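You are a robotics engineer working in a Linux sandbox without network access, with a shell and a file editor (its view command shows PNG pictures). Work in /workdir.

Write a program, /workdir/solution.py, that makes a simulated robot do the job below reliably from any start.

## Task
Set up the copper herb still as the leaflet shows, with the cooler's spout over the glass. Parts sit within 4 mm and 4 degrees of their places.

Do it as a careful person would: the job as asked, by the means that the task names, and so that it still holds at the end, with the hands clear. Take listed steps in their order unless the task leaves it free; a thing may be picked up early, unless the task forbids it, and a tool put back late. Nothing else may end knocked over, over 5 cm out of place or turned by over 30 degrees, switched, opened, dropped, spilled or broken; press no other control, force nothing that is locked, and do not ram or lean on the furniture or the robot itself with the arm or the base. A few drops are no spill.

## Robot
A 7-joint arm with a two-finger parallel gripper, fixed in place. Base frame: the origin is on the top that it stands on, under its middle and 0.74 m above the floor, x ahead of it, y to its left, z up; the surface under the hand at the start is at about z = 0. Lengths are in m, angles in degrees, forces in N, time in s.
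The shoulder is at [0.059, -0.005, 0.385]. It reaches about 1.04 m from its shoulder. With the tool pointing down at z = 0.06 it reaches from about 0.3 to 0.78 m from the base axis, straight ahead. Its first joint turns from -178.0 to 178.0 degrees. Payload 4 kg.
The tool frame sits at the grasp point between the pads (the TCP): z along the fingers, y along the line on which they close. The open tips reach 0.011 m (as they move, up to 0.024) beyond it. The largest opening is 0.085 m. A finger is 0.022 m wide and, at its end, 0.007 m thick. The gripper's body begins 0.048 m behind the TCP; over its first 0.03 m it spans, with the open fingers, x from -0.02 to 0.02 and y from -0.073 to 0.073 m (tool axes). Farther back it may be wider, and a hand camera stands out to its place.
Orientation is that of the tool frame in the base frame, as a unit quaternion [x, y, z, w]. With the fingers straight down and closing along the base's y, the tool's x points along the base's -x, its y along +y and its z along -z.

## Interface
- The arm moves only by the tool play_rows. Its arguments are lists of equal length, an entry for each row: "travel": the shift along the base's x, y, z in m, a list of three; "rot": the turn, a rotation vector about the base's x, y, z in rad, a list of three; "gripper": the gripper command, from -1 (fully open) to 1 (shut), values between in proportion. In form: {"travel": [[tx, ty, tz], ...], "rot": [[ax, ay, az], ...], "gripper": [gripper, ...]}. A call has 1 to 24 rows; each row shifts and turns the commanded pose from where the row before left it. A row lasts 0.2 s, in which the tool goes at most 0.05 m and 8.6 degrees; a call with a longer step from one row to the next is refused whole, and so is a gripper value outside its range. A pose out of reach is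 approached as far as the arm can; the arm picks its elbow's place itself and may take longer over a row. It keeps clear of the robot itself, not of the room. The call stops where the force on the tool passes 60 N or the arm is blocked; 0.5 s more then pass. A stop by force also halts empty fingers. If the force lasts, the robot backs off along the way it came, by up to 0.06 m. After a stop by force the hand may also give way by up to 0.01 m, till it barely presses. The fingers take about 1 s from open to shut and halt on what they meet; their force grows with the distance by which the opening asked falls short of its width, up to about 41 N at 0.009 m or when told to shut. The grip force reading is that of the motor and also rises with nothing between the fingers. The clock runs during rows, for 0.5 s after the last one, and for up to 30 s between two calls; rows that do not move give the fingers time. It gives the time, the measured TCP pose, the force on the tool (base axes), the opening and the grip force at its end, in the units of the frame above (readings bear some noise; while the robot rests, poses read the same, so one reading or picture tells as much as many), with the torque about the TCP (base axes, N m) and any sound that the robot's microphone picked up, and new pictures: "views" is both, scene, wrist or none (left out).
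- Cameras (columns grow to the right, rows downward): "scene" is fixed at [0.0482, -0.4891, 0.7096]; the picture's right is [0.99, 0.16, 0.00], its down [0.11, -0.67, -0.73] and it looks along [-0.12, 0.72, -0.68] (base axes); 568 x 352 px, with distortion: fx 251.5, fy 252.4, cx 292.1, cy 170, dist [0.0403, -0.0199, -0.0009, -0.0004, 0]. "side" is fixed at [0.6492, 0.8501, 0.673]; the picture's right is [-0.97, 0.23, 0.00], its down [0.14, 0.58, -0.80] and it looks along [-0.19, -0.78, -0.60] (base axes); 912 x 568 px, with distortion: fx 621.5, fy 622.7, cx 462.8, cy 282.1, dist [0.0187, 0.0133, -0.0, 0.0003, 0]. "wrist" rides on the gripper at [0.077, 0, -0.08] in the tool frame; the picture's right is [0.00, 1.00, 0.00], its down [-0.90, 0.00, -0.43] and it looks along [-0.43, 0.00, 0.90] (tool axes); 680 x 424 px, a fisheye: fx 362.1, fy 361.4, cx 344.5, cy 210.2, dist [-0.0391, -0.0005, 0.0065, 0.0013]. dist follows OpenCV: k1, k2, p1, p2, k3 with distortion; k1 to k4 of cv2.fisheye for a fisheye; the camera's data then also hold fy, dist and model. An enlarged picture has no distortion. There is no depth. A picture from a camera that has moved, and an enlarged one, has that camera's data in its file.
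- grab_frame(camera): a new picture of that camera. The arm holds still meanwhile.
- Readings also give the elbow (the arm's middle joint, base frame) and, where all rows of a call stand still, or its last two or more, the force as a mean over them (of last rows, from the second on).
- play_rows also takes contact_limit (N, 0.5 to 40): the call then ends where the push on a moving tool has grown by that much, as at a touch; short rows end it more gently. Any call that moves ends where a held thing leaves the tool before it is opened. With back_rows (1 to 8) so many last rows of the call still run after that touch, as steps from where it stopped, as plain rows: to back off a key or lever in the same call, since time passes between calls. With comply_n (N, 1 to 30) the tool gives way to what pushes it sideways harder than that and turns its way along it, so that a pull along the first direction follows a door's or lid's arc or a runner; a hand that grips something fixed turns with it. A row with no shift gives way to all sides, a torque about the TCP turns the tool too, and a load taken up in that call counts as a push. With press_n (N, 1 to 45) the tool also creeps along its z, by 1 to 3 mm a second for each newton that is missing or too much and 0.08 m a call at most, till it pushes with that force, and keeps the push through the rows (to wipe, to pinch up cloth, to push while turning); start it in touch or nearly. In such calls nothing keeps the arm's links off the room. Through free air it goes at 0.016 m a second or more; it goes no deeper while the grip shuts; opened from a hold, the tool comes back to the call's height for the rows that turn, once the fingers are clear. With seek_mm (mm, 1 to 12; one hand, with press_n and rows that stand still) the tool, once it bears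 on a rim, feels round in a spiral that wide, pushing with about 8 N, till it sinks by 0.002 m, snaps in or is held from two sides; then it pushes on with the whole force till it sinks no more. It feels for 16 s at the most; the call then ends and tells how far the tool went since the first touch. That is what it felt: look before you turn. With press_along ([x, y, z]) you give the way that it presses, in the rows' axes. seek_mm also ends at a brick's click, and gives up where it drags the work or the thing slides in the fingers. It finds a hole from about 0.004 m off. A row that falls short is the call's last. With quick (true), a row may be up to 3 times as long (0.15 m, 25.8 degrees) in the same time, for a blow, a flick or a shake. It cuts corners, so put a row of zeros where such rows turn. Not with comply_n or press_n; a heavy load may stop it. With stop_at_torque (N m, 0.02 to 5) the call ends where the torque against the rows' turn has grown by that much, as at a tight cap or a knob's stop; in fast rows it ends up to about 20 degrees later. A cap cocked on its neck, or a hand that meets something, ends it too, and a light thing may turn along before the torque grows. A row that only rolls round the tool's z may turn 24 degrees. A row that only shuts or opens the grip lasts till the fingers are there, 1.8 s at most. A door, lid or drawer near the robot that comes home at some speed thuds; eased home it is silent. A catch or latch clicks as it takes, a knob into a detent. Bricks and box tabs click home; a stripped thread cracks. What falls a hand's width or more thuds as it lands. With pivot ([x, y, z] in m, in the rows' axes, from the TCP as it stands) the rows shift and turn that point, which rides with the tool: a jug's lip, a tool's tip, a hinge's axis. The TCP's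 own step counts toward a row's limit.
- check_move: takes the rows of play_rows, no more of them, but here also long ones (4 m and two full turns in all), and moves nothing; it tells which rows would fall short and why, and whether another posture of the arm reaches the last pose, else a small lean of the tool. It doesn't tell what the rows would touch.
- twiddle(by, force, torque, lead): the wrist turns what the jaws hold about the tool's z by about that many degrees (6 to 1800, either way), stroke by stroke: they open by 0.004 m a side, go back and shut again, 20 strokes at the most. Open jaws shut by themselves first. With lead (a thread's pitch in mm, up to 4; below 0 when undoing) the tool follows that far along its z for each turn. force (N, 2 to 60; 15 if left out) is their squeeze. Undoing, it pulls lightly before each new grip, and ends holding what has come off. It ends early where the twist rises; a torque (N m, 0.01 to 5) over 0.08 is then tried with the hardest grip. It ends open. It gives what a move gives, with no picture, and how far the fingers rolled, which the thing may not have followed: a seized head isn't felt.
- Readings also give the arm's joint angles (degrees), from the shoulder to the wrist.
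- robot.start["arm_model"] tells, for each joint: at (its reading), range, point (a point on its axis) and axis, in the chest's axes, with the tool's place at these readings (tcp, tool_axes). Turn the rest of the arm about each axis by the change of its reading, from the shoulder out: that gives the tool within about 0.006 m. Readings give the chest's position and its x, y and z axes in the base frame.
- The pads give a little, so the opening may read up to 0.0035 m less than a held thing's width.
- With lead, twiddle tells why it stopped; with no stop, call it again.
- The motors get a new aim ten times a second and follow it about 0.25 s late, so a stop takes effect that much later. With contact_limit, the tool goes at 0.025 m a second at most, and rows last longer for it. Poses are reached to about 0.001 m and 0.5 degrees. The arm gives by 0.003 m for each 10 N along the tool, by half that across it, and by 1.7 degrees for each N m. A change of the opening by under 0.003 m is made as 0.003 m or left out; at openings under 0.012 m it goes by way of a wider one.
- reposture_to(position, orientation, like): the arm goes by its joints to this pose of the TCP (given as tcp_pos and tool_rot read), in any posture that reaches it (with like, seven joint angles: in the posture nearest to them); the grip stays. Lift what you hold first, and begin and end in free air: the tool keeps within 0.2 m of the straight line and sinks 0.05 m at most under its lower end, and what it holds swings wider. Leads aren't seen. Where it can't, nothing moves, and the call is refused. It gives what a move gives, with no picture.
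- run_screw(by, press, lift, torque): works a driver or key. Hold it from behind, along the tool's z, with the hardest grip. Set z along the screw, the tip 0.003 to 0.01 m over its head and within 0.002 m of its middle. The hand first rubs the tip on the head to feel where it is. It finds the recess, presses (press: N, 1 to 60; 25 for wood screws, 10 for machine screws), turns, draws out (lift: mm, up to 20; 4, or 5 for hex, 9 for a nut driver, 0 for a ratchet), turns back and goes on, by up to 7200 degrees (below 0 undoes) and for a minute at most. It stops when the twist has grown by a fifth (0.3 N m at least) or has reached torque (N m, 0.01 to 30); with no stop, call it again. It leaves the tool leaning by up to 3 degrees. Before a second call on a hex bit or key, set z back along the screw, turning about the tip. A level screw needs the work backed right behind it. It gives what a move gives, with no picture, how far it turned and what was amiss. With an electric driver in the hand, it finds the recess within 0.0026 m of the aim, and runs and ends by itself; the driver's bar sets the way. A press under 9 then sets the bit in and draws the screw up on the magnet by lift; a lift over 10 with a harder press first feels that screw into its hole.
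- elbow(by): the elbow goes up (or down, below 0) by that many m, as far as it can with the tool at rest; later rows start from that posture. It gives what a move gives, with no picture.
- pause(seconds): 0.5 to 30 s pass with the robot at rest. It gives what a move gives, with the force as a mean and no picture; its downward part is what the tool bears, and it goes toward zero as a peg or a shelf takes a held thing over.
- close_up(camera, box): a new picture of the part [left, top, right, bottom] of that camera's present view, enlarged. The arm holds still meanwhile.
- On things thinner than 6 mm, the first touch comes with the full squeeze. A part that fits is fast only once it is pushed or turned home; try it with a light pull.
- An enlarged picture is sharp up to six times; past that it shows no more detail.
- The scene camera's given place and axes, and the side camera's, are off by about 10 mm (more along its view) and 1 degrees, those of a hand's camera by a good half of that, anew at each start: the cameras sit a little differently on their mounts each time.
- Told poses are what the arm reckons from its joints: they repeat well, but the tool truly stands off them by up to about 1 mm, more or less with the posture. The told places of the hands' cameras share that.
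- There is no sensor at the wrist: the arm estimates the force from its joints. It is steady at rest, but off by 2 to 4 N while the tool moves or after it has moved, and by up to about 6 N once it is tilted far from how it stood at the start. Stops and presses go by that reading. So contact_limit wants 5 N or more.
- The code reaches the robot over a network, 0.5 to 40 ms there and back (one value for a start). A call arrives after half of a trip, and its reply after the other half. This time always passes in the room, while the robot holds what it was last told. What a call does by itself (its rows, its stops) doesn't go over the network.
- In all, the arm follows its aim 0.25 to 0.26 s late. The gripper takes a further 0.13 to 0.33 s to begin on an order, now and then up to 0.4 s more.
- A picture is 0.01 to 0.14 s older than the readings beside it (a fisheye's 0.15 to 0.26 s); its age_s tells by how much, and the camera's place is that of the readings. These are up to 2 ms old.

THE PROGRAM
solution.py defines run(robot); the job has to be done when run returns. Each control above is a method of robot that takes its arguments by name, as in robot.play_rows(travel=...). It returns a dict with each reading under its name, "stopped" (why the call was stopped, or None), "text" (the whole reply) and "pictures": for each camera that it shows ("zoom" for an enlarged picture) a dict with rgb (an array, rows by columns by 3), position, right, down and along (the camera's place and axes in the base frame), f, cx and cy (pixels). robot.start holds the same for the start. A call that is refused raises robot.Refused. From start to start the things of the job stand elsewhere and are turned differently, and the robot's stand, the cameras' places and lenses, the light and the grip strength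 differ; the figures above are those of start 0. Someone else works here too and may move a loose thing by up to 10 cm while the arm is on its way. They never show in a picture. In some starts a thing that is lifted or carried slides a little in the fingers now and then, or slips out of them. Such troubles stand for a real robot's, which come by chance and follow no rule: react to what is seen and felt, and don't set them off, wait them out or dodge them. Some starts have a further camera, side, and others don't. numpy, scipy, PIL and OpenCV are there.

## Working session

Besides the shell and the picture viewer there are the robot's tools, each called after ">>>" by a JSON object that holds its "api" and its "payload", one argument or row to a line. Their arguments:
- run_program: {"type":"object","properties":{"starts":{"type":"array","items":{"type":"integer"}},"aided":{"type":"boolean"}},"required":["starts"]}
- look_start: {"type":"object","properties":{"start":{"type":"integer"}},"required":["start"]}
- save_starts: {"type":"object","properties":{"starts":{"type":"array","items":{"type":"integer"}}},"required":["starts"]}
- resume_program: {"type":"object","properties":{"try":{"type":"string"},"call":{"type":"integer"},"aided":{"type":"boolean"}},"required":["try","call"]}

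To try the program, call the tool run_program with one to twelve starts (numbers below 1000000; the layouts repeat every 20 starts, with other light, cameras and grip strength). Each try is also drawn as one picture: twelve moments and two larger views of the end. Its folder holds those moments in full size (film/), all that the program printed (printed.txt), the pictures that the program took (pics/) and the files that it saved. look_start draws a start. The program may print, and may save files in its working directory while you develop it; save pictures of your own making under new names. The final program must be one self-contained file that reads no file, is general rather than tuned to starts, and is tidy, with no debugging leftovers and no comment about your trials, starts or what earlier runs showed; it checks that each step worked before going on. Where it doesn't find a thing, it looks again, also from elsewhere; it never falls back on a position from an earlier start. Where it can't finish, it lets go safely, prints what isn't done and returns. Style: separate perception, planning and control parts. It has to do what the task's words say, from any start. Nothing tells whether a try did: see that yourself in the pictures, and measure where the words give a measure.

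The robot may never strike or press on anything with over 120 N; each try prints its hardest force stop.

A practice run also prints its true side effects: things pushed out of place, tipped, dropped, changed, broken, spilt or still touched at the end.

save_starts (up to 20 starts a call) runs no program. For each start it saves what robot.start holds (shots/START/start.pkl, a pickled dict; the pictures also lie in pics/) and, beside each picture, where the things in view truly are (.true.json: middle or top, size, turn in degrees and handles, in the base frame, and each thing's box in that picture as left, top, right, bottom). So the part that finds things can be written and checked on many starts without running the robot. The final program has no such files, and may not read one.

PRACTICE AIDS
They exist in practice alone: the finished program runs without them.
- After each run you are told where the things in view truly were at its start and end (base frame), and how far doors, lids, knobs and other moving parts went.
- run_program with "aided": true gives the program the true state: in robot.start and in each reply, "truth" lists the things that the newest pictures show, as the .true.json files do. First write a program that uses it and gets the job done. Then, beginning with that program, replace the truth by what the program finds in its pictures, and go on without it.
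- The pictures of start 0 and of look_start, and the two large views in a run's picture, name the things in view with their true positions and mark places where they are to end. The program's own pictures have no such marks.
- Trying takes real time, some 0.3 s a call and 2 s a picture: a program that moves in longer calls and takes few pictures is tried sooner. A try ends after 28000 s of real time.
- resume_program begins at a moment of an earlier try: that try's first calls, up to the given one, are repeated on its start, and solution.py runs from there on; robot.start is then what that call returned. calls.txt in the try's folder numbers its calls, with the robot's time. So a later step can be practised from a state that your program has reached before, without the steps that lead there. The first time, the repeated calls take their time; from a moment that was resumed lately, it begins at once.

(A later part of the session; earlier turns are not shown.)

```bash
cd /workdir && cat v/r1.txt; ls /tmp/bash_jobs.1000/9eed8238f588; cat /tmp/bash_jobs.1000/9eed8238f588/rc; wc -l src/*.py src_ctx3/*.py
```

```text
pipe:94 299s r0.49:L70(2>2)L70(2>2)L70(2>2)L71(2>2) r0.48:L72(2>2)L70(2>2)L70(2>2)L70(2>2) r0.69:L73(2>2)L70(2>2)L72(2>2)L71(2>2) r0.57:L75(4>4)L71(2>2)L71(2>2)L71(2>2) r0.56:L75(4>4)L72(2>2)L72(2>2)L73(2>2) r0.62:L71(2>2)L71(2>2)L71(2>2)L72(2>2) r0.44:L77(4>4)L71(2>2)L71(2>2)L70(2>2) r0.70:L72(2>2)L70(2>2)L70(2>2)L72(2>2) r0.49:L72(2>2)L70(2>2)L71(2>2)L71(2>2) r0.44:L71(2>2)L70(2>2)L71(2>2)L73(2>2) r0.37:L77(4>4)L70(2>2)L70(2>2)L71(2>2) r0.60:L74(4>4)L70(2>2)L70(2>2)L71(2>2) r0.53:L71(2>2)L70(2>2)L71(2>2)L72(2>2) r0.30:L77(11>11)L77(11>11)L78(11>11)L79(11>11) r0.37:L75(11>11)L75(11>11)L76(11>11)L76(11>11) r0.68:L74(4>4)L75(2>2)L76(2>2)S21(11>105) r0.50:L75(26>26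)L73(2>2)L75(2>2)L76(2>2) r0.65:L72(2>2)L70(2>2)L70(2>2)L70(2>2) r0.47:L74(4>4)L70(2>2)L70(2>2)L71(2>2) r0.46:L71(2>2)L70(2>2)L70(2>2)L71(2>2)
pid
rc
stderr
stdout
waiter
0
   240 src/10_geometry.py
   147 src/20_kit.py
   137 src/30_views.py
   192 src/31_fitting.py
   295 src/32_maps.py
   478 src/40_planning.py
    79 src/50_arm.py
   240 src/60_job.py
   235 src_ctx3/10_geometry.py
   133 src_ctx3/20_kit.py
   137 src_ctx3/30_views.py
   179 src_ctx3/31_fitting.py
   211 src_ctx3/32_maps.py
   343 src_ctx3/40_planning.py
    79 src_ctx3/50_arm.py
   240 src_ctx3/60_job.py
  3365 total
```

```bash
cd /workdir && cat src/10_geometry.py src/20_kit.py
```

```text
import functools
import itertools
from dataclasses import dataclass

import cv2
import numpy as np
from scipy import ndimage
from scipy.optimize import least_squares
from scipy.spatial.transform import Rotation

DEBUG = False  # DEV
MM = 1e-3
DEG = np.pi / 180
EX, EY, EZ = np.eye(3)


# ======================================================================================
# Geometry: poses are 4 x 4 matrices, lengths are in metres and angles in radians
# ======================================================================================

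def unit(v):
    return v / np.maximum(np.linalg.norm(v, axis=-1, keepdims=True), 1e-12)


def wrap(angle):
    return (angle + np.pi) % (2 * np.pi) - np.pi


def turn(rotvec):
    return cv2.Rodrigues(np.asarray(rotvec, float))[0]


def rotvec_of(matrix):
    return Rotation.from_matrix(matrix).as_rotvec()


def pose_of(position=(0, 0, 0), rotation=np.eye(3)):
    pose = np.eye(4)
    pose[:3, :3], pose[:3, 3] = rotation, position
    return pose


def upright(x, y, z=0.0, yaw=0.0):
    return pose_of((x, y, z), turn(yaw * EZ))


def inverse(pose):
    return pose_of(-pose[:3, :3].T @ pose[:3, 3], pose[:3, :3].T)


def apply(pose, points):
    return np.asarray(points) @ pose[:3, :3].T + pose[:3, 3]


def placed(poses, points):
    """The points as each of a stack of poses places them."""
    return points @ poses[:, :3, :3].swapaxes(1, 2) + poses[:, None, :3, 3]


def shifted(pose, shift):
    return pose_of(pose[:3, 3] + shift, pose[:3, :3])


def turned(pose, rotvec, pivot):
    rotation = turn(rotvec)
    return pose_of(pivot + rotation @ (pose[:3, 3] - pivot), rotation @ pose[:3, :3])


def yaw_of(pose):
    return np.arctan2(pose[1, 0], pose[0, 0])


def lean_of(pose):
    return np.arccos(np.clip(pose[2, 2], -1, 1))


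def heading(angle):
    return np.array([np.cos(angle), np.sin(angle), 0.0])


def gap_between(a, b):
    """Distance and angle between two poses."""
    return np.linalg.norm(a[:3, 3] - b[:3, 3]), np.linalg.norm(rotvec_of(a[:3, :3] @ b[:3, :3].T))


# ======================================================================================
# Shapes: solids that know their inside, their surface and their outline from any eye
# ======================================================================================

def ring_points(radius, z, spacing):
    """Points on a circle about the z axis, and their outward directions."""
    count = max(12, int(2 * np.pi * radius / spacing))
    angle = (np.arange(count) + 0.5) * 2 * np.pi / count
    out = np.column_stack([np.cos(angle), np.sin(angle), np.zeros(count)])
    return radius * out + z * EZ, out


def line_points(a, b, spacing):
    count = max(1, int(round(np.linalg.norm(b - a) / spacing)))
    return a + np.outer((np.arange(count) + 0.5) / count, b - a)


class Lathe:
    """A solid of revolution. The profile (r, z in mm) runs anticlockwise round its section."""
    CELL = 0.25 * MM

    def __init__(self, profile, at=(0, 0, 0), creases=(), sides=True, clear=False):
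        self.profile = np.array(profile, float) * MM
        self.at = np.array(at, float) * MM
        self.creases, self.sides, self.clear = creases, sides, clear
        self.low, (radius, high) = self.profile[:, 1].min(), self.profile.max(axis=0)
        self.centre = self.at + EZ * (self.low + high) / 2
        self.bound = np.hypot(radius, (high - self.low) / 2)
        cells = (self.profile - (0, self.low)) / self.CELL
        self.section = np.zeros((int(cells[:, 1].max()) + 4, int(cells[:, 0].max()) + 3), np.uint8)
        cv2.fillPoly(self.section, [np.round(cells + (0, 1)).astype(np.int32)], 1)
        step = np.roll(self.profile, -1, axis=0) - self.profile
        self.normals = unit(np.column_stack([step[:, 1], -step[:, 0]]))

    def inside(self, points):
        p = points - self.at
        rows, columns = self.section.shape
        column = np.minimum(np.hypot(p[..., 0], p[..., 1]) / self.CELL + 0.5, columns - 1)
        row = np.clip((p[..., 2] - self.low) / self.CELL + 1.5, 0, rows - 1)
        return self.section[row.astype(int), column.astype(int)] > 0

    def surface(self, spacing):
        rings = []
        for a, b in zip(self.profile, np.roll(self.profile, -1, axis=0)):
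            for r, z in np.vstack([a, line_points(a, b, spacing)]):
                rings.append(ring_points(r, z, spacing)[0])
        return np.vstack(rings) + self.at

    def outline(self, eye, spacing):
        """Yields (points, tangents, outward normals) of the edges that an eye might see."""
        eye = eye - self.at
        for i, (r, z) in enumerate(self.profile):
            if r == 0:
                continue
            points, out = ring_points(r, z, spacing)
            before, after = (n[0] * out + n[1] * EZ for n in self.normals[[i - 1, i]])
            front_before, front_after = (np.sum(n * (eye - points), axis=1) > 0 for n in (before, after))
            keep = front_before | front_after if i in self.creases else front_before != front_after
            keep |= self.clear and i in self.creases
            yield points[keep] + self.at, np.cross(EZ, out[keep]), unit(before + after)[keep]
        if not self.sides:
            return
        bearing, offset = np.arctan2(eye[1], eye[0]), np.hypot(eye[0], eye[1])
        for a, b, n in zip(self.profile, np.roll(self.profile, -1, axis=0), self.normals):
            facing = n[0] * a[0] + n[1] * (a[1] - eye[2])
            if n[0] <= 0 or abs(facing) >= n[0] * offset or np.linalg.norm(b - a) < 2 * MM:
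                continue
            for sign in (-1, 1):
                out = heading(bearing + sign * np.arccos(facing / (n[0] * offset)))
                start, end = a[0] * out + a[1] * EZ, b[0] * out + b[1] * EZ
                points = line_points(start, end, spacing)
                ones = np.ones((len(points), 1))
                yield points + self.at, ones * unit(end - start), ones * (n[0] * out + n[1] * EZ)


class Tube:
    """A round bar along a path (mm)."""
    clear = False

    def __init__(self, path, radius):
        self.path, self.radius = np.array(path, float) * MM, radius * MM
        self.centre = (self.path.min(axis=0) + self.path.max(axis=0)) / 2
        self.bound = np.linalg.norm(self.path - self.centre, axis=1).max() + self.radius

    def inside(self, points):
        hit = np.zeros(points.shape[:-1], bool)
        for a, b in zip(self.path, self.path[1:]):
            share = np.clip((points - a) @ (b - a) / np.sum((b - a) ** 2), 0, 1)
            hit |= np.sum((points - a - share[..., None] * (b - a)) ** 2, axis=-1) < self.radius ** 2
        return hit

    def surface(self, spacing):
        axis = np.vstack([line_points(a, b, spacing) for a, b in zip(self.path, self.path[1:])])
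        return np.vstack([axis + self.radius * out for out in np.vstack([np.eye(3), -np.eye(3)])])

    def outline(self, eye, spacing):
        for a, b in zip(self.path, self.path[1:]):
            axis, along = line_points(a, b, spacing), unit(b - a)
            across = (eye - axis) - np.outer((eye - axis) @ along, along)
            sine = np.minimum(self.radius / np.linalg.norm(across, axis=1, keepdims=True), 1)
            keep = np.abs(unit(eye - axis) @ along) < 0.96
            for sign in (-1, 1):
                out = sine * unit(across) + sign * np.sqrt(1 - sine ** 2) * np.cross(along, unit(across))
                yield (axis + self.radius * out)[keep], np.tile(along, (keep.sum(), 1)), out[keep]


class Block:
    """A box between two corners (mm), turned by yaw (degrees) about an upright axis at a place."""
    clear = False

    def __init__(self, low, high, yaw=0.0, at=(0, 0, 0), edges=True):
        low, high = np.array(low, float) * MM, np.array(high, float) * MM
        self.axes, self.edges = turn(yaw * DEG * EZ), edges
        self.centre, self.half = self.axes @ (low + high) / 2 + np.array(at) * MM, np.abs(high - low) / 2
        self.bound = np.linalg.norm(self.half)

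    def inside(self, points):
        return np.all(np.abs((points - self.centre) @ self.axes) < self.half, axis=-1)

    def surface(self, spacing):
        ticks = [np.linspace(-h, h, int(np.ceil(2 * h / spacing)) + 1) for h in self.half]
        grid = np.stack(np.meshgrid(*ticks), axis=-1).reshape(-1, 3)
        return grid[np.any(np.abs(grid) > self.half - 1e-9, axis=1)] @ self.axes.T + self.centre

    def outline(self, eye, spacing):
        if not self.edges:
            return
        for k, s, t in itertools.product(range(3), (-1, 1), (-1, 1)):
            i, j = (k + 1) % 3, (k + 2) % 3
            first, second, along = s * self.axes[:, i], t * self.axes[:, j], self.axes[:, k]
            middle = self.centre + first * self.half[i] + second * self.half[j]
            if (first @ (eye - middle) > 0) != (second @ (eye - middle) > 0):
                points = line_points(middle - along * self.half[k], middle + along * self.half[k], spacing)
                ones = np.ones((len(points), 1))
                yield points, ones * along, ones * unit(first + second)


def hidden(points, eye, bodies):
    """Which points are hidden from the eye by the bodies, a list of (solids, pose)."""
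    blocked = np.zeros(len(points), bool)
    for solids, pose in bodies:
        start, local_eye = apply(inverse(pose), points), apply(inverse(pose), eye)
        ray, length = unit(local_eye - start), np.linalg.norm(local_eye - start, axis=1)
        for solid in solids:
            nearest = np.sum((solid.centre - start) * ray, axis=1)
            chord = solid.bound ** 2 - np.sum((solid.centre - start) ** 2, axis=1) + nearest ** 2
            half = np.sqrt(np.maximum(chord, 0))
            near, far = np.maximum(nearest - half, 0), np.minimum(nearest + half, length)
            test = np.flatnonzero((chord > 0) & (near < far) & ~blocked)
            if solid.clear or not len(test):
                continue
            steps = np.linspace(0, 1, int(np.clip(solid.bound / (0.7 * MM), 12, 90)))
            depth = near[test, None] + np.outer(far[test] - near[test], steps)
            blocked[test] = solid.inside(start[test, None] + depth[..., None] * ray[test, None]).any(axis=1)
    return blocked


# ======================================================================================
# The kit and the hand (shapes in mm; a part's frame lies under its axis, z up)
# ======================================================================================

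COPPER, BRASS, GREEN, IRON = range(4)


@dataclass(eq=False)
class Part:
    name: str
    solids: list
    marks: tuple = ()        # (material, points that show it from most sides), the main material first
    width: float = 0.0       # of the stretches that the pads hold
    holds: tuple = ()        # points between the pads; the first is the usual one
    floor: float = 0.0       # in the usual grips the pads stay above this height
    round: bool = True       # its turn about z doesn't matter
    tilts: tuple = ()        # at which it comes to rest on a table when it has fallen over (degrees)

    def __post_init__(self):
        self.width, self.floor, self.holds = self.width * MM, self.floor * MM, np.array(self.holds) * MM
        self.skin = np.vstack([solid.surface(4 * MM) for solid in self.solids])
        self.centre = (self.skin.min(axis=0) + self.skin.max(axis=0)) / 2
        self.radius = np.linalg.norm(self.skin - self.centre, axis=1).max()


def rings(*circles, x=0):
    return np.vstack([ring_points(r * MM, z * MM, 10 * MM)[0] for r, z in circles]) + x * MM * EX


def along(path):
    path = np.array(path) * MM
    return np.vstack([line_points(a, b, 5 * MM) for a, b in zip(path, path[1:])])


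CRADLE_X, GLASS_X = 135, 202
PIPE_PATH = [(-67.5, 0, 83), (-67.5, 0, 110.8), (-65.4, 0, 116), (-61.6, 0, 120.1), (-57.3, 0, 122.1), (-51.3, 0, 123),
             (53.9, 0, 84.5), (60.4, 0, 80.5), (65.1, 0, 74.5), (67.5, 0, 67.1), (67.5, 0, 34)]
SPOUT_PATH = [(30, 0, 18.8), (63.7, 0, 14.5), (67, 0, 11.7), (67.2, 0, 4.7)]
SPIGOT = [(0, 0), (3, 0), (4.3, 1.8), (4.3, 12), (8.8, 12), (8.8, 16), (0, 16)]

BASE = Part("still base", [
    Block((-60, -62, 0), (240, 62, 15)),
    Lathe([(24.9, 15), (39.3, 15), (39.3, 19.6), (37.4, 23), (26.7, 23), (24.9, 19.6)], creases=(0, 1, 3, 4)),
    Lathe([(21.3, 15), (26.1, 15), (26.1, 21), (22.8, 21), (21.3, 19.5)], (GLASS_X, 0, 0), creases=(0, 1, 2, 3)),
    Lathe([(0, 15), (22, 15), (22, 19), (6.8, 27), (6.8, 96.4), (33.6, 96.4), (33.6, 100.4), (0, 100.4)],
          (CRADLE_X, 0, 0)),
    *(Block((30.5, -10, 100.4), (33.5, 10, 116), yaw, (CRADLE_X, 0, 0), edges=False)
      for yaw in (-115, -45, 45, 115, 180))],
    [(IRON, along([(-53, -55, 15), (233, -55, 15), (233, 55, 15), (-53, 55, 15), (-53, -55, 15)])[::3]),
     (BRASS, rings((32, 23)))], round=False)
BURNER = Part("spirit burner", [
    Lathe([(0, 0), (22, 0), (24, 2), (24, 22), (22.1, 24), (9, 25), (9, 31), (8.2, 32), (4, 32.6), (4, 39.7), (0, 40)],
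          creases=(1, 2, 3, 4, 5))],
    [(BRASS, rings((20, 8), (20, 20), (13, 22)))], width=48, holds=[(0, 0, 16), (0, 0, 11)], floor=11, tilts=(90, 140))
GLASS = Part("glass", [
    Lathe([(0, 0), (19.5, 0), (24, 68), (21.5, 68), (17.8, 8), (0, 8)], creases=(1, 2, 3, 4), clear=True)],
    [(GREEN, rings((10, 20), (14, 38), (16, 54), (8, 64), (18, 66)))], width=48, holds=[(0, 0, 63), (0, 0, 45)], floor=30, tilts=(86, 180))
STAND = Part("pot stand", [
    Lathe([(40.2, 0), (44.5, 0), (44.5, 12), (40.2, 12)], creases=(0, 1, 2, 3)),
    Lathe([(40, 46), (44.6, 46), (44.6, 58), (41, 58), (40, 57)], creases=(0, 1, 2, 3))],
    [(IRON, rings((42.5, 6), (42.5, 52)))], width=6, holds=[(0, 41.7, 52)], floor=30, tilts=(90,))
POT = Part("pot", [
    Lathe([(0, 0), (38.5, 0), (47.3, 7.3), (55.3, 26.2), (52.6, 47.2), (49.8, 53.1), (28.1, 72), (28.1, 94), (25.5, 94),
           (25.5, 60), (0, 60)], creases=(6, 7, 8))],
    [(COPPER, rings((42, 12), (51, 28), (47, 47), (24, 70), (24, 90)))], width=56, holds=[(0, 0, 84), (0, 0, 89)], floor=73, tilts=(118, 180))
BASKET = Part("herb basket", [
    Lathe([(0, 0), (21.9, 0), (23.8, 1.9), (23.9, 27.8), (28, 27.8), (28, 43), (24.6, 43), (23.6, 41.8), (23.6, 28),
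           (0, 28)], creases=(1, 2, 4, 5, 6, 7))],
    [(BRASS, rings((21, 10), (26, 32), (26, 41))), (GREEN, rings((6, 34), (14, 34)))], width=56, holds=[(0, 0, 36)], floor=30, tilts=(81, 180))
DOME = Part("dome", [
    Lathe([(0, 12), (19.5, 12), (19.5, 0), (21.1, 0), (23, 2), (23, 9), (29.1, 9), (39.7, 23.8), (40.8, 33.6), (36.2, 45.6),
           (32, 51.3), (10.5, 66), (10.5, 88), (7.2, 88), (5.2, 86), (5.2, 74), (0, 74)], creases=(2, 4, 6, 11, 12, 13, 14))],
    [(COPPER, rings((24, 12), (37, 29), (31, 45), (16, 54))), (BRASS, rings((8, 84)))],
    width=21, holds=[(0, 0, 78), (0, 0, 82)], floor=68, tilts=(120,))
CAN = Part("cooler without its spout", [
    Lathe([(0, 0), (29, 0), (29, 75), (27, 75), (27, 3), (0, 3)], creases=(1, 2, 3)),
    Lathe([(0, 86), (10.5, 86), (10.5, 105), (7.2, 105), (5.2, 103), (5.2, 91), (0, 91)], creases=(1, 2, 3, 4))],
    [(COPPER, rings((25, 6), (25, 38), (25, 70))), (BRASS, rings((8, 101)))], tilts=(90,))
COOLER = Part("cooler", [*CAN.solids, Tube(SPOUT_PATH, 2.8)], CAN.marks,
              width=58, holds=[(0, 0, 66), (0, 0, 42)], floor=40, round=False, tilts=(90,))
PIPE = Part("pipe", [
    Tube(PIPE_PATH, 5.8), Lathe(SPIGOT, (-67.5, 0, 67), creases=(4, 5)), Lathe(SPIGOT, (67.5, 0, 18), creases=(4, 5))],
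    [(COPPER, along(PIPE_PATH))], width=12, round=False, tilts=(-94, 94),
    holds=[(0, 0, 104.2), (-28, 0, 114.5), (28, 0, 94), (-67.5, 0, 99), (67.5, 0, 52)])
REST = Part("pipe rest", [
    Block((-90, -28, 0), (90, 28, 10)),
    Lathe([(0, 10), (13.5, 10), (13.5, 79), (0, 79)], (-67.5, 0, 0)),
    Lathe([(0, 10), (13.5, 10), (13.5, 30), (0, 30)], (67.5, 0, 0))], round=False)
PEDESTAL = Part("robot's pedestal", [
    Block((-90, -130, 0), (120, 216, 100)),
    Lathe([(0, 100), (50, 100), (50, 440), (0, 440)], (60, 0, 0)),
    Lathe([(0, 100), (35, 100), (35, 900), (0, 900)], (-60, 170, 0))], [(IRON, None)])


@dataclass
class Seat:
    """A part's place along and above the base, and how deep it sits (mm)."""
    x: float
    z: float
    depth: float
    bearers: tuple = ()  # the parts that it rests on
    covers: tuple = ()   # other parts that can't be put in or taken out under it


# In the order of the leaflet's steps.
SEATS = {BURNER: Seat(0, 15, 8), GLASS: Seat(GLASS_X, 15, 6), STAND: Seat(0, 15, 8, covers=(BURNER,)),
         POT: Seat(0, 66, 7, (STAND,)), BASKET: Seat(0, 132, 28, (POT,)), DOME: Seat(0, 166, 9, (BASKET,)),
         COOLER: Seat(CRADLE_X, 100.4, 16, covers=(GLASS,)), PIPE: Seat(CRADLE_X / 2, 175, 12, (DOME, COOLER))}

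SHOULDER = np.array([0.06, 0.0, 0.0])
WIDEST = 85 * MM
DOWN = np.diag([1.0, -1.0, -1.0])


def tip_reach(opening):
    """How far the finger tips stand out beyond the TCP."""
    return np.sqrt((57.15 * MM) ** 2 - (opening / 2 - 5 * MM) ** 2) - 32.3 * MM


def finger_solids(opening):
    half, tip = opening / 2 / MM, tip_reach(opening) / MM
    return [Block((-x, side * (half + near), tip - back), (x, side * (half + far), tip - front))
            for side in (-1, 1)
            for x, near, far, back, front in ((11.5, 0, 7, 38, 0), (10, 7, 14.5, 45, 6), (19, 0, 20, 62, 43),
                                              (12, 20, 31, 62, 45))]


def linkage_solids(opening):
    """The links from the fingers to the palm, as steps."""
    half, base = opening / 2 / MM, tip_reach(opening) / MM - 50
    return [Block((-20, side * (inner - 3), z - 10), (20, side * max(62, half + 31), z))
            for side in (-1, 1) for z in (base - 8, base - 18)
            for inner in [np.interp(z - 10, (-77, base), (5, half))]]


@functools.lru_cache(maxsize=None)
def hand_solids(opening):
    """Fingers, linkage, palm, wrist and the cameras' housings, in the tool frame."""
    span = max(62, opening / 2 / MM + 31)
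    return finger_solids(opening) + linkage_solids(opening) + [
        Block((-20, -span, -95), (20, span, -49)),
        Lathe([(0, -350), (46, -350), (46, -240), (40, -100), (0, -100)]),
        Block((60, -18, -125), (98, 18, -82)),
        Block((30, -47, -166), (79, 47, -134)),
        Block((-56, -18, -121), (-30, 18, -82))]
```

```bash
cd /workdir && cat src/30_views.py src/31_fitting.py
```

```text
# ======================================================================================
# Perception: pictures and their colours
# ======================================================================================

def ramp(x, low, high):
    return np.clip((x - low) / (high - low), 0, 1)


def disc(radius):
    return cv2.getStructuringElement(cv2.MORPH_ELLIPSE, (2 * radius + 1,) * 2)


def hues_of(rgb):
    """Redness, goldenness and lightness, mixed so that shade changes the first two little."""
    r, g, b = cv2.split(np.log(cv2.GaussianBlur(rgb.astype(np.float32), (0, 0), 0.8) + 10))
    light = (r + g + b) / 3
    return np.dstack([r - g - 0.35 * (g - b), g - b + 0.3 * (light - 5), light])


def roughness_of(light):
    return cv2.GaussianBlur(np.abs(light - cv2.GaussianBlur(light, (0, 0), 2.5)), (0, 0), 3)


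@functools.lru_cache(maxsize=500)
def coarse_surface(solid):
    return solid.surface(10 * MM)


class Camera:
    """The hand camera: how it truly sits in the tool frame, and the hues in which it shows wood."""
    PITCH = np.arcsin(0.43)
    NOMINAL = pose_of((0.0768, 0, -0.08), np.column_stack([
        EY, (-np.cos(PITCH), 0, -np.sin(PITCH)), (-np.sin(PITCH), 0, np.cos(PITCH))]))
    TOLERANCE = np.array([6 * MM] * 3 + [0.6 * DEG] * 3)

    def __init__(self, table_picture):
        self.pose = self.NOMINAL
        hues = hues_of(table_picture)
        smooth = hues[(roughness_of(hues[..., 2]) < 0.03) & (np.abs(hues[..., 0]) < 0.12) & (hues[..., 2] > 4.2)]
        gold = np.percentile(smooth[:, 1], 90)
        for _ in range(5):
            self.wood = np.median(smooth[np.abs(smooth[:, 1] - gold) < 0.06], axis=0)
            gold = self.wood[1]

    def adjust(self, step):
        self.pose = self.pose @ pose_of(step[:3], turn(step[3:]))


class View:
    """A picture of the hand camera, fisheye or enlarged, with the hand as it stood."""

    def __init__(self, picture, camera, tcp, opening):
        self.rgb, self.camera, self.opening = picture["rgb"], camera, opening
        axes = Rotation.from_matrix(np.column_stack([picture[name] for name in ("right", "down", "along")]))
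        self.tool = pose_of(tcp, axes.as_matrix() @ Camera.NOMINAL[:3, :3].T)
        self.focal = np.array([picture["f"], picture.get("fy", picture["f"])])
        self.middle = np.array([picture["cx"], picture["cy"]])
        self.bend = np.array(picture["dist"]) if picture.get("model") == "fisheye" else None
        self.size = np.array(self.rgb.shape[1::-1])
        self.masks = {}

    @property
    def pose(self):
        return self.tool @ self.camera.pose

    @property
    def eye(self):
        return self.pose[:3, 3]

    def project(self, points, pose=None):
        p = apply(inverse(self.pose if pose is None else pose), points)
        if self.bend is None:
            scale = 1 / np.maximum(p[..., 2], 1e-3)
        else:
            radius = np.maximum(np.hypot(p[..., 0], p[..., 1]), 1e-9)
            angle = np.minimum(np.arctan2(radius, p[..., 2]), 1.3)
            scale = angle * np.polyval(np.r_[self.bend[::-1], 1], angle ** 2) / radius
        return p[..., :2] * scale[..., None] * self.focal + self.middle

    def silhouette(self, bodies):
        """Where the bodies, a list of (solids, pose), stand in the picture; hollows count as filled."""
        mask = np.zeros(self.rgb.shape[:2], np.uint8)
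        for solids, pose in bodies:
            for solid in solids:
                pixels = self.project(apply(pose, coarse_surface(solid)))
                cv2.fillConvexPoly(mask, cv2.convexHull(np.round(pixels).astype(np.int32)), 1)
        return mask

    @property
    def open_mask(self):
        """Where the picture shows the world and not the hand or the lens's rim."""
        key = np.round(self.camera.pose / (2 * MM))[:3, 3].tobytes()
        if key not in self.masks:
            mask = 1 - self.silhouette([(finger_solids(self.opening) + linkage_solids(self.opening), self.tool)])
            if self.bend is not None:
                mask &= cv2.circle(np.zeros_like(mask), self.middle.astype(int), int(self.focal[0]), 1, -1)
            self.masks = {key: cv2.erode(mask, disc(4), borderValue=0)}
        return self.masks[key]

    def read(self, image, pixels):
        """An image's values at the pixels; those beyond it read as its border."""
        index = np.clip(np.round(pixels), 0, self.size - 1).astype(int)
        return image[index[..., 1], index[..., 0]]

    def shows(self, points):
        return self.read(self.open_mask, self.project(points)) > 0

    def tones(self):
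        """The colours on a scale on which edges in shadow count like edges in the light."""
        return cv2.GaussianBlur(np.log(self.rgb.astype(np.float32) + 30), (0, 0), 0.7)

    @property
    def hues(self):
        return hues_of(self.rgb) - self.camera.wood

    def materials(self):
        """How much each pixel looks like copper, brass, green and iron."""
        red, gold, light = cv2.split(self.hues)
        yellow = gold - 0.3 * light
        copper = ramp(red + 0.06 * np.minimum(light, 0), 0.09, 0.2)
        green = ramp(-red - 0.35 * np.maximum(yellow, 0) + 0.25 * np.minimum(yellow, 0), 0.0, 0.09)
        green *= ramp(-red, 0.04, 0.1) * ramp(red, -0.72, -0.58)
        brass = ramp(gold, 0.15, 0.35) * (1 - copper) * (1 - green)
        iron = ramp(-gold, 0.27, 0.4) * ramp(-light, 0.0, 0.35) * (1 - copper)
        return np.dstack([copper, brass, green, iron])

    def bare(self):
        """Where the picture shows the bare table."""
        red, gold, light = cv2.split(self.hues)
        wood = (red > -0.08) & (red < 0.08 + 0.05 * ramp(-light, 0, 0.5)) & (np.abs(gold - 0.025) < 0.125)
        wood &= (light > -1.2) & (roughness_of(light) < 0.035)
        return cv2.morphologyEx(wood.astype(np.uint8), cv2.MORPH_OPEN, disc(3))


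# ======================================================================================
# Perception: laying a body's outline on the edges in the pictures
# ======================================================================================

class Outline:
    """The visible outline of a body in a view, and the picture's edges to either side of it."""
    STEP = 0.5

    def __init__(self, view, part, pose, reach, others=()):
        self.view, self.material, solids = view, part.marks[0][0], part.solids
        eye = apply(inverse(pose), view.eye)
        spacing = max(2 * MM, 3 * np.linalg.norm(eye) / view.focal[0])
        pieces = [piece for solid in solids for piece in solid.outline(eye, spacing)]
        points, tangents, normals = (np.vstack(column) @ pose[:3, :3].T for column in zip(*pieces))
        points += pose[:3, 3]
        keep = view.shows(points)
        keep[keep] = ~hidden((points + 0.6 * MM * normals)[keep], view.eye, [(solids, pose), *others])
        self.points = points[keep]
        self.pixels = view.project(self.points)
        slope = np.stack([view.project(self.points + 1e-5 * axis) - self.pixels for axis in np.eye(3)], -1) / 1e-5
        self.along = unit(np.einsum("nij,nj->ni", slope, tangents[keep]))
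        self.across = self.along[:, ::-1] * (1, -1)
        self.across[np.einsum("ni,nij,nj->n", self.across, slope, normals[keep]) < 0] *= -1
        self.gain = np.einsum("ni,nij->nj", self.across, slope)
        self.scale = np.linalg.norm(self.gain, axis=1)
        if len(self.points):
            self.scan(reach)

    def across_edges(self, image, slide=0.0):
        at = (self.pixels + slide * self.along)[:, None] + self.offsets[:, None] * self.across[:, None]
        return cv2.remap(image, at.astype(np.float32), None, cv2.INTER_CUBIC, borderMode=cv2.BORDER_REPLICATE)

    def scan(self, reach):
        half = int(np.ceil((reach * self.scale.max() + 3) / self.STEP))
        self.offsets = np.arange(-half, half + 1) * self.STEP
        colour = np.mean([self.across_edges(self.view.tones, slide) for slide in (-2.4, -1.2, 0, 1.2, 2.4)], axis=0)
        self.contrast = np.linalg.norm(ndimage.gaussian_filter1d(colour, 1.2, axis=1, order=1), axis=2) / self.STEP
        ridge = np.maximum(self.contrast - 0.8 * ndimage.uniform_filter1d(self.contrast, 17, axis=1), 0)
        self.strength = ridge / (ridge + 0.025)

    def fading(self):
        """How much the part's material gives out at each offset, going outward."""
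        spread = 2 * MM * np.median(self.scale) / self.STEP
        material = self.across_edges(self.view.materials)[..., self.material]
        return -2.5 * spread * ndimage.gaussian_filter1d(material, spread, axis=1, order=1, mode="nearest")

    def rates(self, twists, pivot):
        """Pixels by which each point crosses its edge for each twist (shift, turn about the pivot)."""
        return np.hstack([self.gain, np.cross(self.points - pivot, self.gain)]) @ twists.T

    def camera_rates(self):
        return self.rates(-Camera.TOLERANCE[:, None] * np.kron(np.eye(2), self.view.pose[:3, :3].T), self.view.eye)

    def votes(self, shifts, slack):
        """Summed edge strength for each column of pixel shifts, allowing some slack (m)."""
        width = 2 * int(slack * np.median(self.scale) / self.STEP) + 1
        blurred = ndimage.uniform_filter1d(ndimage.maximum_filter1d(self.strength, width, axis=1), width, axis=1)
        index = np.clip(np.round((shifts - self.offsets[0]) / self.STEP), 0, len(self.offsets) - 1)
        return np.take_along_axis(blurred + 0.3 * self.fading, index.astype(int), axis=1).sum(axis=0)

    def nearest_edges(self, expected, slack):
        """For each point the offset and the merit of the likeliest edge near the expected offset."""
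        left, mid, right = self.contrast[:, :-2], self.contrast[:, 1:-1], self.contrast[:, 2:]
        spread = np.maximum(slack * self.scale, 0.8)[:, None]
        closeness = np.exp(-0.5 * ((self.offsets[1:-1] - expected[:, None]) / spread) ** 2)
        merit = ((mid >= left) & (mid > right)) * self.strength[:, 1:-1] * closeness
        rows, best = np.arange(len(merit)), merit.argmax(axis=1)
        a, b, c = left[rows, best], mid[rows, best], right[rows, best]
        offset = self.offsets[best + 1] + self.STEP * np.clip(0.5 * (c - a) / np.maximum(2 * b - a - c, 1e-9), -1, 1)
        return offset, merit[rows, best]

    def support(self, expected, slack):
        """How much better each point finds an edge at the expected offset than beside it."""
        spread = np.maximum(slack * self.scale, 0.8)
        beside = [self.nearest_edges(expected + steps * spread, slack)[1] for steps in (-5, -3, 3, 5)]
        return self.nearest_edges(expected, slack)[1] - np.median(beside, axis=0)


def outlines_of(views, part, pose, reach, others=()):
    outlines = [Outline(view, part, pose, reach, others) for view in views]
    return [outline for outline in outlines if len(outline.points) > 12]


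def best_guess(outlines, rates, spread):
    """The step, in standard deviations, that gathers most votes; spread (m) is how far one moves the body."""
    random, count = np.random.default_rng(0), sum(len(outline.points) for outline in outlines)
    freedoms = rates[0].shape[1]
    steps = random.uniform(-2.5, 2.5, (1500, freedoms)) if freedoms <= 3 else random.normal(0, 1.2, (1500, freedoms))
    for width in np.geomspace(0.35, 0.06, 4) if freedoms <= 3 else np.geomspace(0.6, 0.06, 10):
        slack = max(0.6 * width * spread, 0.3 * MM)
        votes = sum(outline.votes(rate @ steps.T, slack) for outline, rate in zip(outlines, rates)) / count
        leaders = steps[np.argsort(0.002 * np.sum(steps ** 2, axis=1) - votes)[:25]]
        steps = np.clip(np.repeat(leaders, 24, axis=0) + random.normal(0, width, (600, freedoms)), -3, 3)
    return leaders[0]


def solve_edges(outlines, rates, slack, step, expected):
    """Improves a step, in standard deviations from the expected one; all edges may lie a little in or out."""
    scale = np.concatenate([outline.scale for outline in outlines])
    matrix, noise = np.column_stack([np.vstack(rates), 0.2 * MM * scale]), np.hypot(0.7, 0.4 * MM * scale)
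    trust = min(1, 60 * len(outlines) / len(scale)) / noise ** 2
    for shrink in (1.6, 1.3, 1.0, 1.0, 1.0):
        found = [outline.nearest_edges(rate @ step, slack * shrink) for outline, rate in zip(outlines, rates)]
        offset, merit = (np.concatenate(column) for column in zip(*found))
        weighted = matrix * (merit * trust)[:, None]
        step = np.linalg.solve(weighted.T @ matrix + np.eye(len(step) + 1), weighted.T @ offset + np.r_[expected, 0])[:-1]
    return step


def freedom(shift, spin=(0, 0, 0), axes=np.eye(3)):
    """Twists of one standard deviation each, from shifts (mm) and turns (degrees) along the axes."""
    sizes = np.r_[np.multiply(shift, MM), np.multiply(spin, DEG)]
    return (sizes[:, None] * np.kron(np.eye(2), axes.T))[sizes > 0]


def sliding(shift, spin=3.0):
    """The freedom of a thing on a level surface."""
    return freedom((shift, shift, 0), (0, 0, spin))


def tumbling(shift, spin):
    return freedom([shift] * 3, [spin] * 3)


def twisted(pose, twist, pivot):
    return shifted(turned(pose, twist[3:], pivot), twist[:3])


@dataclass(eq=False)
class Sighting:
    """A fitted pose, how well edges and colours bear it out (0 to 1), and on how many points."""
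    pose: np.ndarray
    edges: float = 0.0
    colour: float = 0.0
    points: int = 0

    @property
    def sure(self):
        return self.edges > 0.15 and self.colour > 0.1 and self.points > 50


def colour_match(views, part, pose, others=()):
    """How far the part's marks show its main material."""
    material, marks = part.marks[0]
    marks, values = apply(pose, marks), []
    for view in views:
        seen = marks[view.shows(marks)]
        values += list(view.read(view.materials, view.project(seen[~hidden(seen, view.eye, others)]))[:, material])
    return float(np.mean(values)) if values else 0.0


def fit(views, part, pose, twists, others=(), pivot=None):
    """The pose near a given one, within the freedom of the twists, that suits the pictures best."""
    pivot = apply(pose, part.centre) if pivot is None else pivot
    arms = apply(pose, part.skin[::7]) - pivot
    spread = np.linalg.norm(twists[:, None, :3] + np.cross(twists[:, None, 3:], arms), axis=2).mean(axis=1).max()
    total = np.zeros(len(twists))
    for reach, slack in ((3.5 * spread, 1.0 * MM), (3 * MM, 0.7 * MM), (3.5 * MM, 0.5 * MM)):
        outlines = outlines_of(views, part, twisted(pose, total @ twists, pivot), reach, others)
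        if not outlines:
            return Sighting(pose)
        rates = [outline.rates(twists, pivot + total @ twists[:, :3]) for outline in outlines]
        step = 0 * total if total.any() else best_guess(outlines, rates, spread)
        step = solve_edges(outlines, rates, slack, step, -total)
        total = total + step
    pose = twisted(pose, total @ twists, pivot)
    support = np.concatenate([outline.support(rate @ step, slack) for outline, rate in zip(outlines, rates)])
    return Sighting(pose, support.mean(), colour_match(views, part, pose, others), len(support))


def calibrate(views, camera, base):
    """Adjusts the camera's seat till all views see the base at one place, which is returned."""
    twists = sliding(8, 1.5)
    for reach in np.array([30, 30, 8, 5, 3, 2]) * MM:
        outlines = [outline for outline in outlines_of(views, BASE, base, reach) if len(outline.points) > 120]
        if not outlines:
            break
        pivot, step = apply(base, BASE.centre), np.zeros(9)
        own = [outline.rates(twists, pivot) for outline in outlines]
        rates = [np.hstack([outline.camera_rates(), rate]) for outline, rate in zip(outlines, own)]
        if reach > 10 * MM:
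            seen = np.concatenate([rate @ best_guess([outline], [rate], 8 * MM) for outline, rate in zip(outlines, own)])
            matrix, scale = np.vstack(rates), np.concatenate([outline.scale for outline in outlines]) * MM
            step = least_squares(lambda x: np.r_[(matrix @ x - seen) / scale, 2 * x], step, loss="soft_l1").x
        else:
            step = solve_edges(outlines, rates, reach / 4, step, step)
        camera.adjust(step[:6] * Camera.TOLERANCE)
        base = twisted(base, step[6:] @ twists, pivot)
    return base
```

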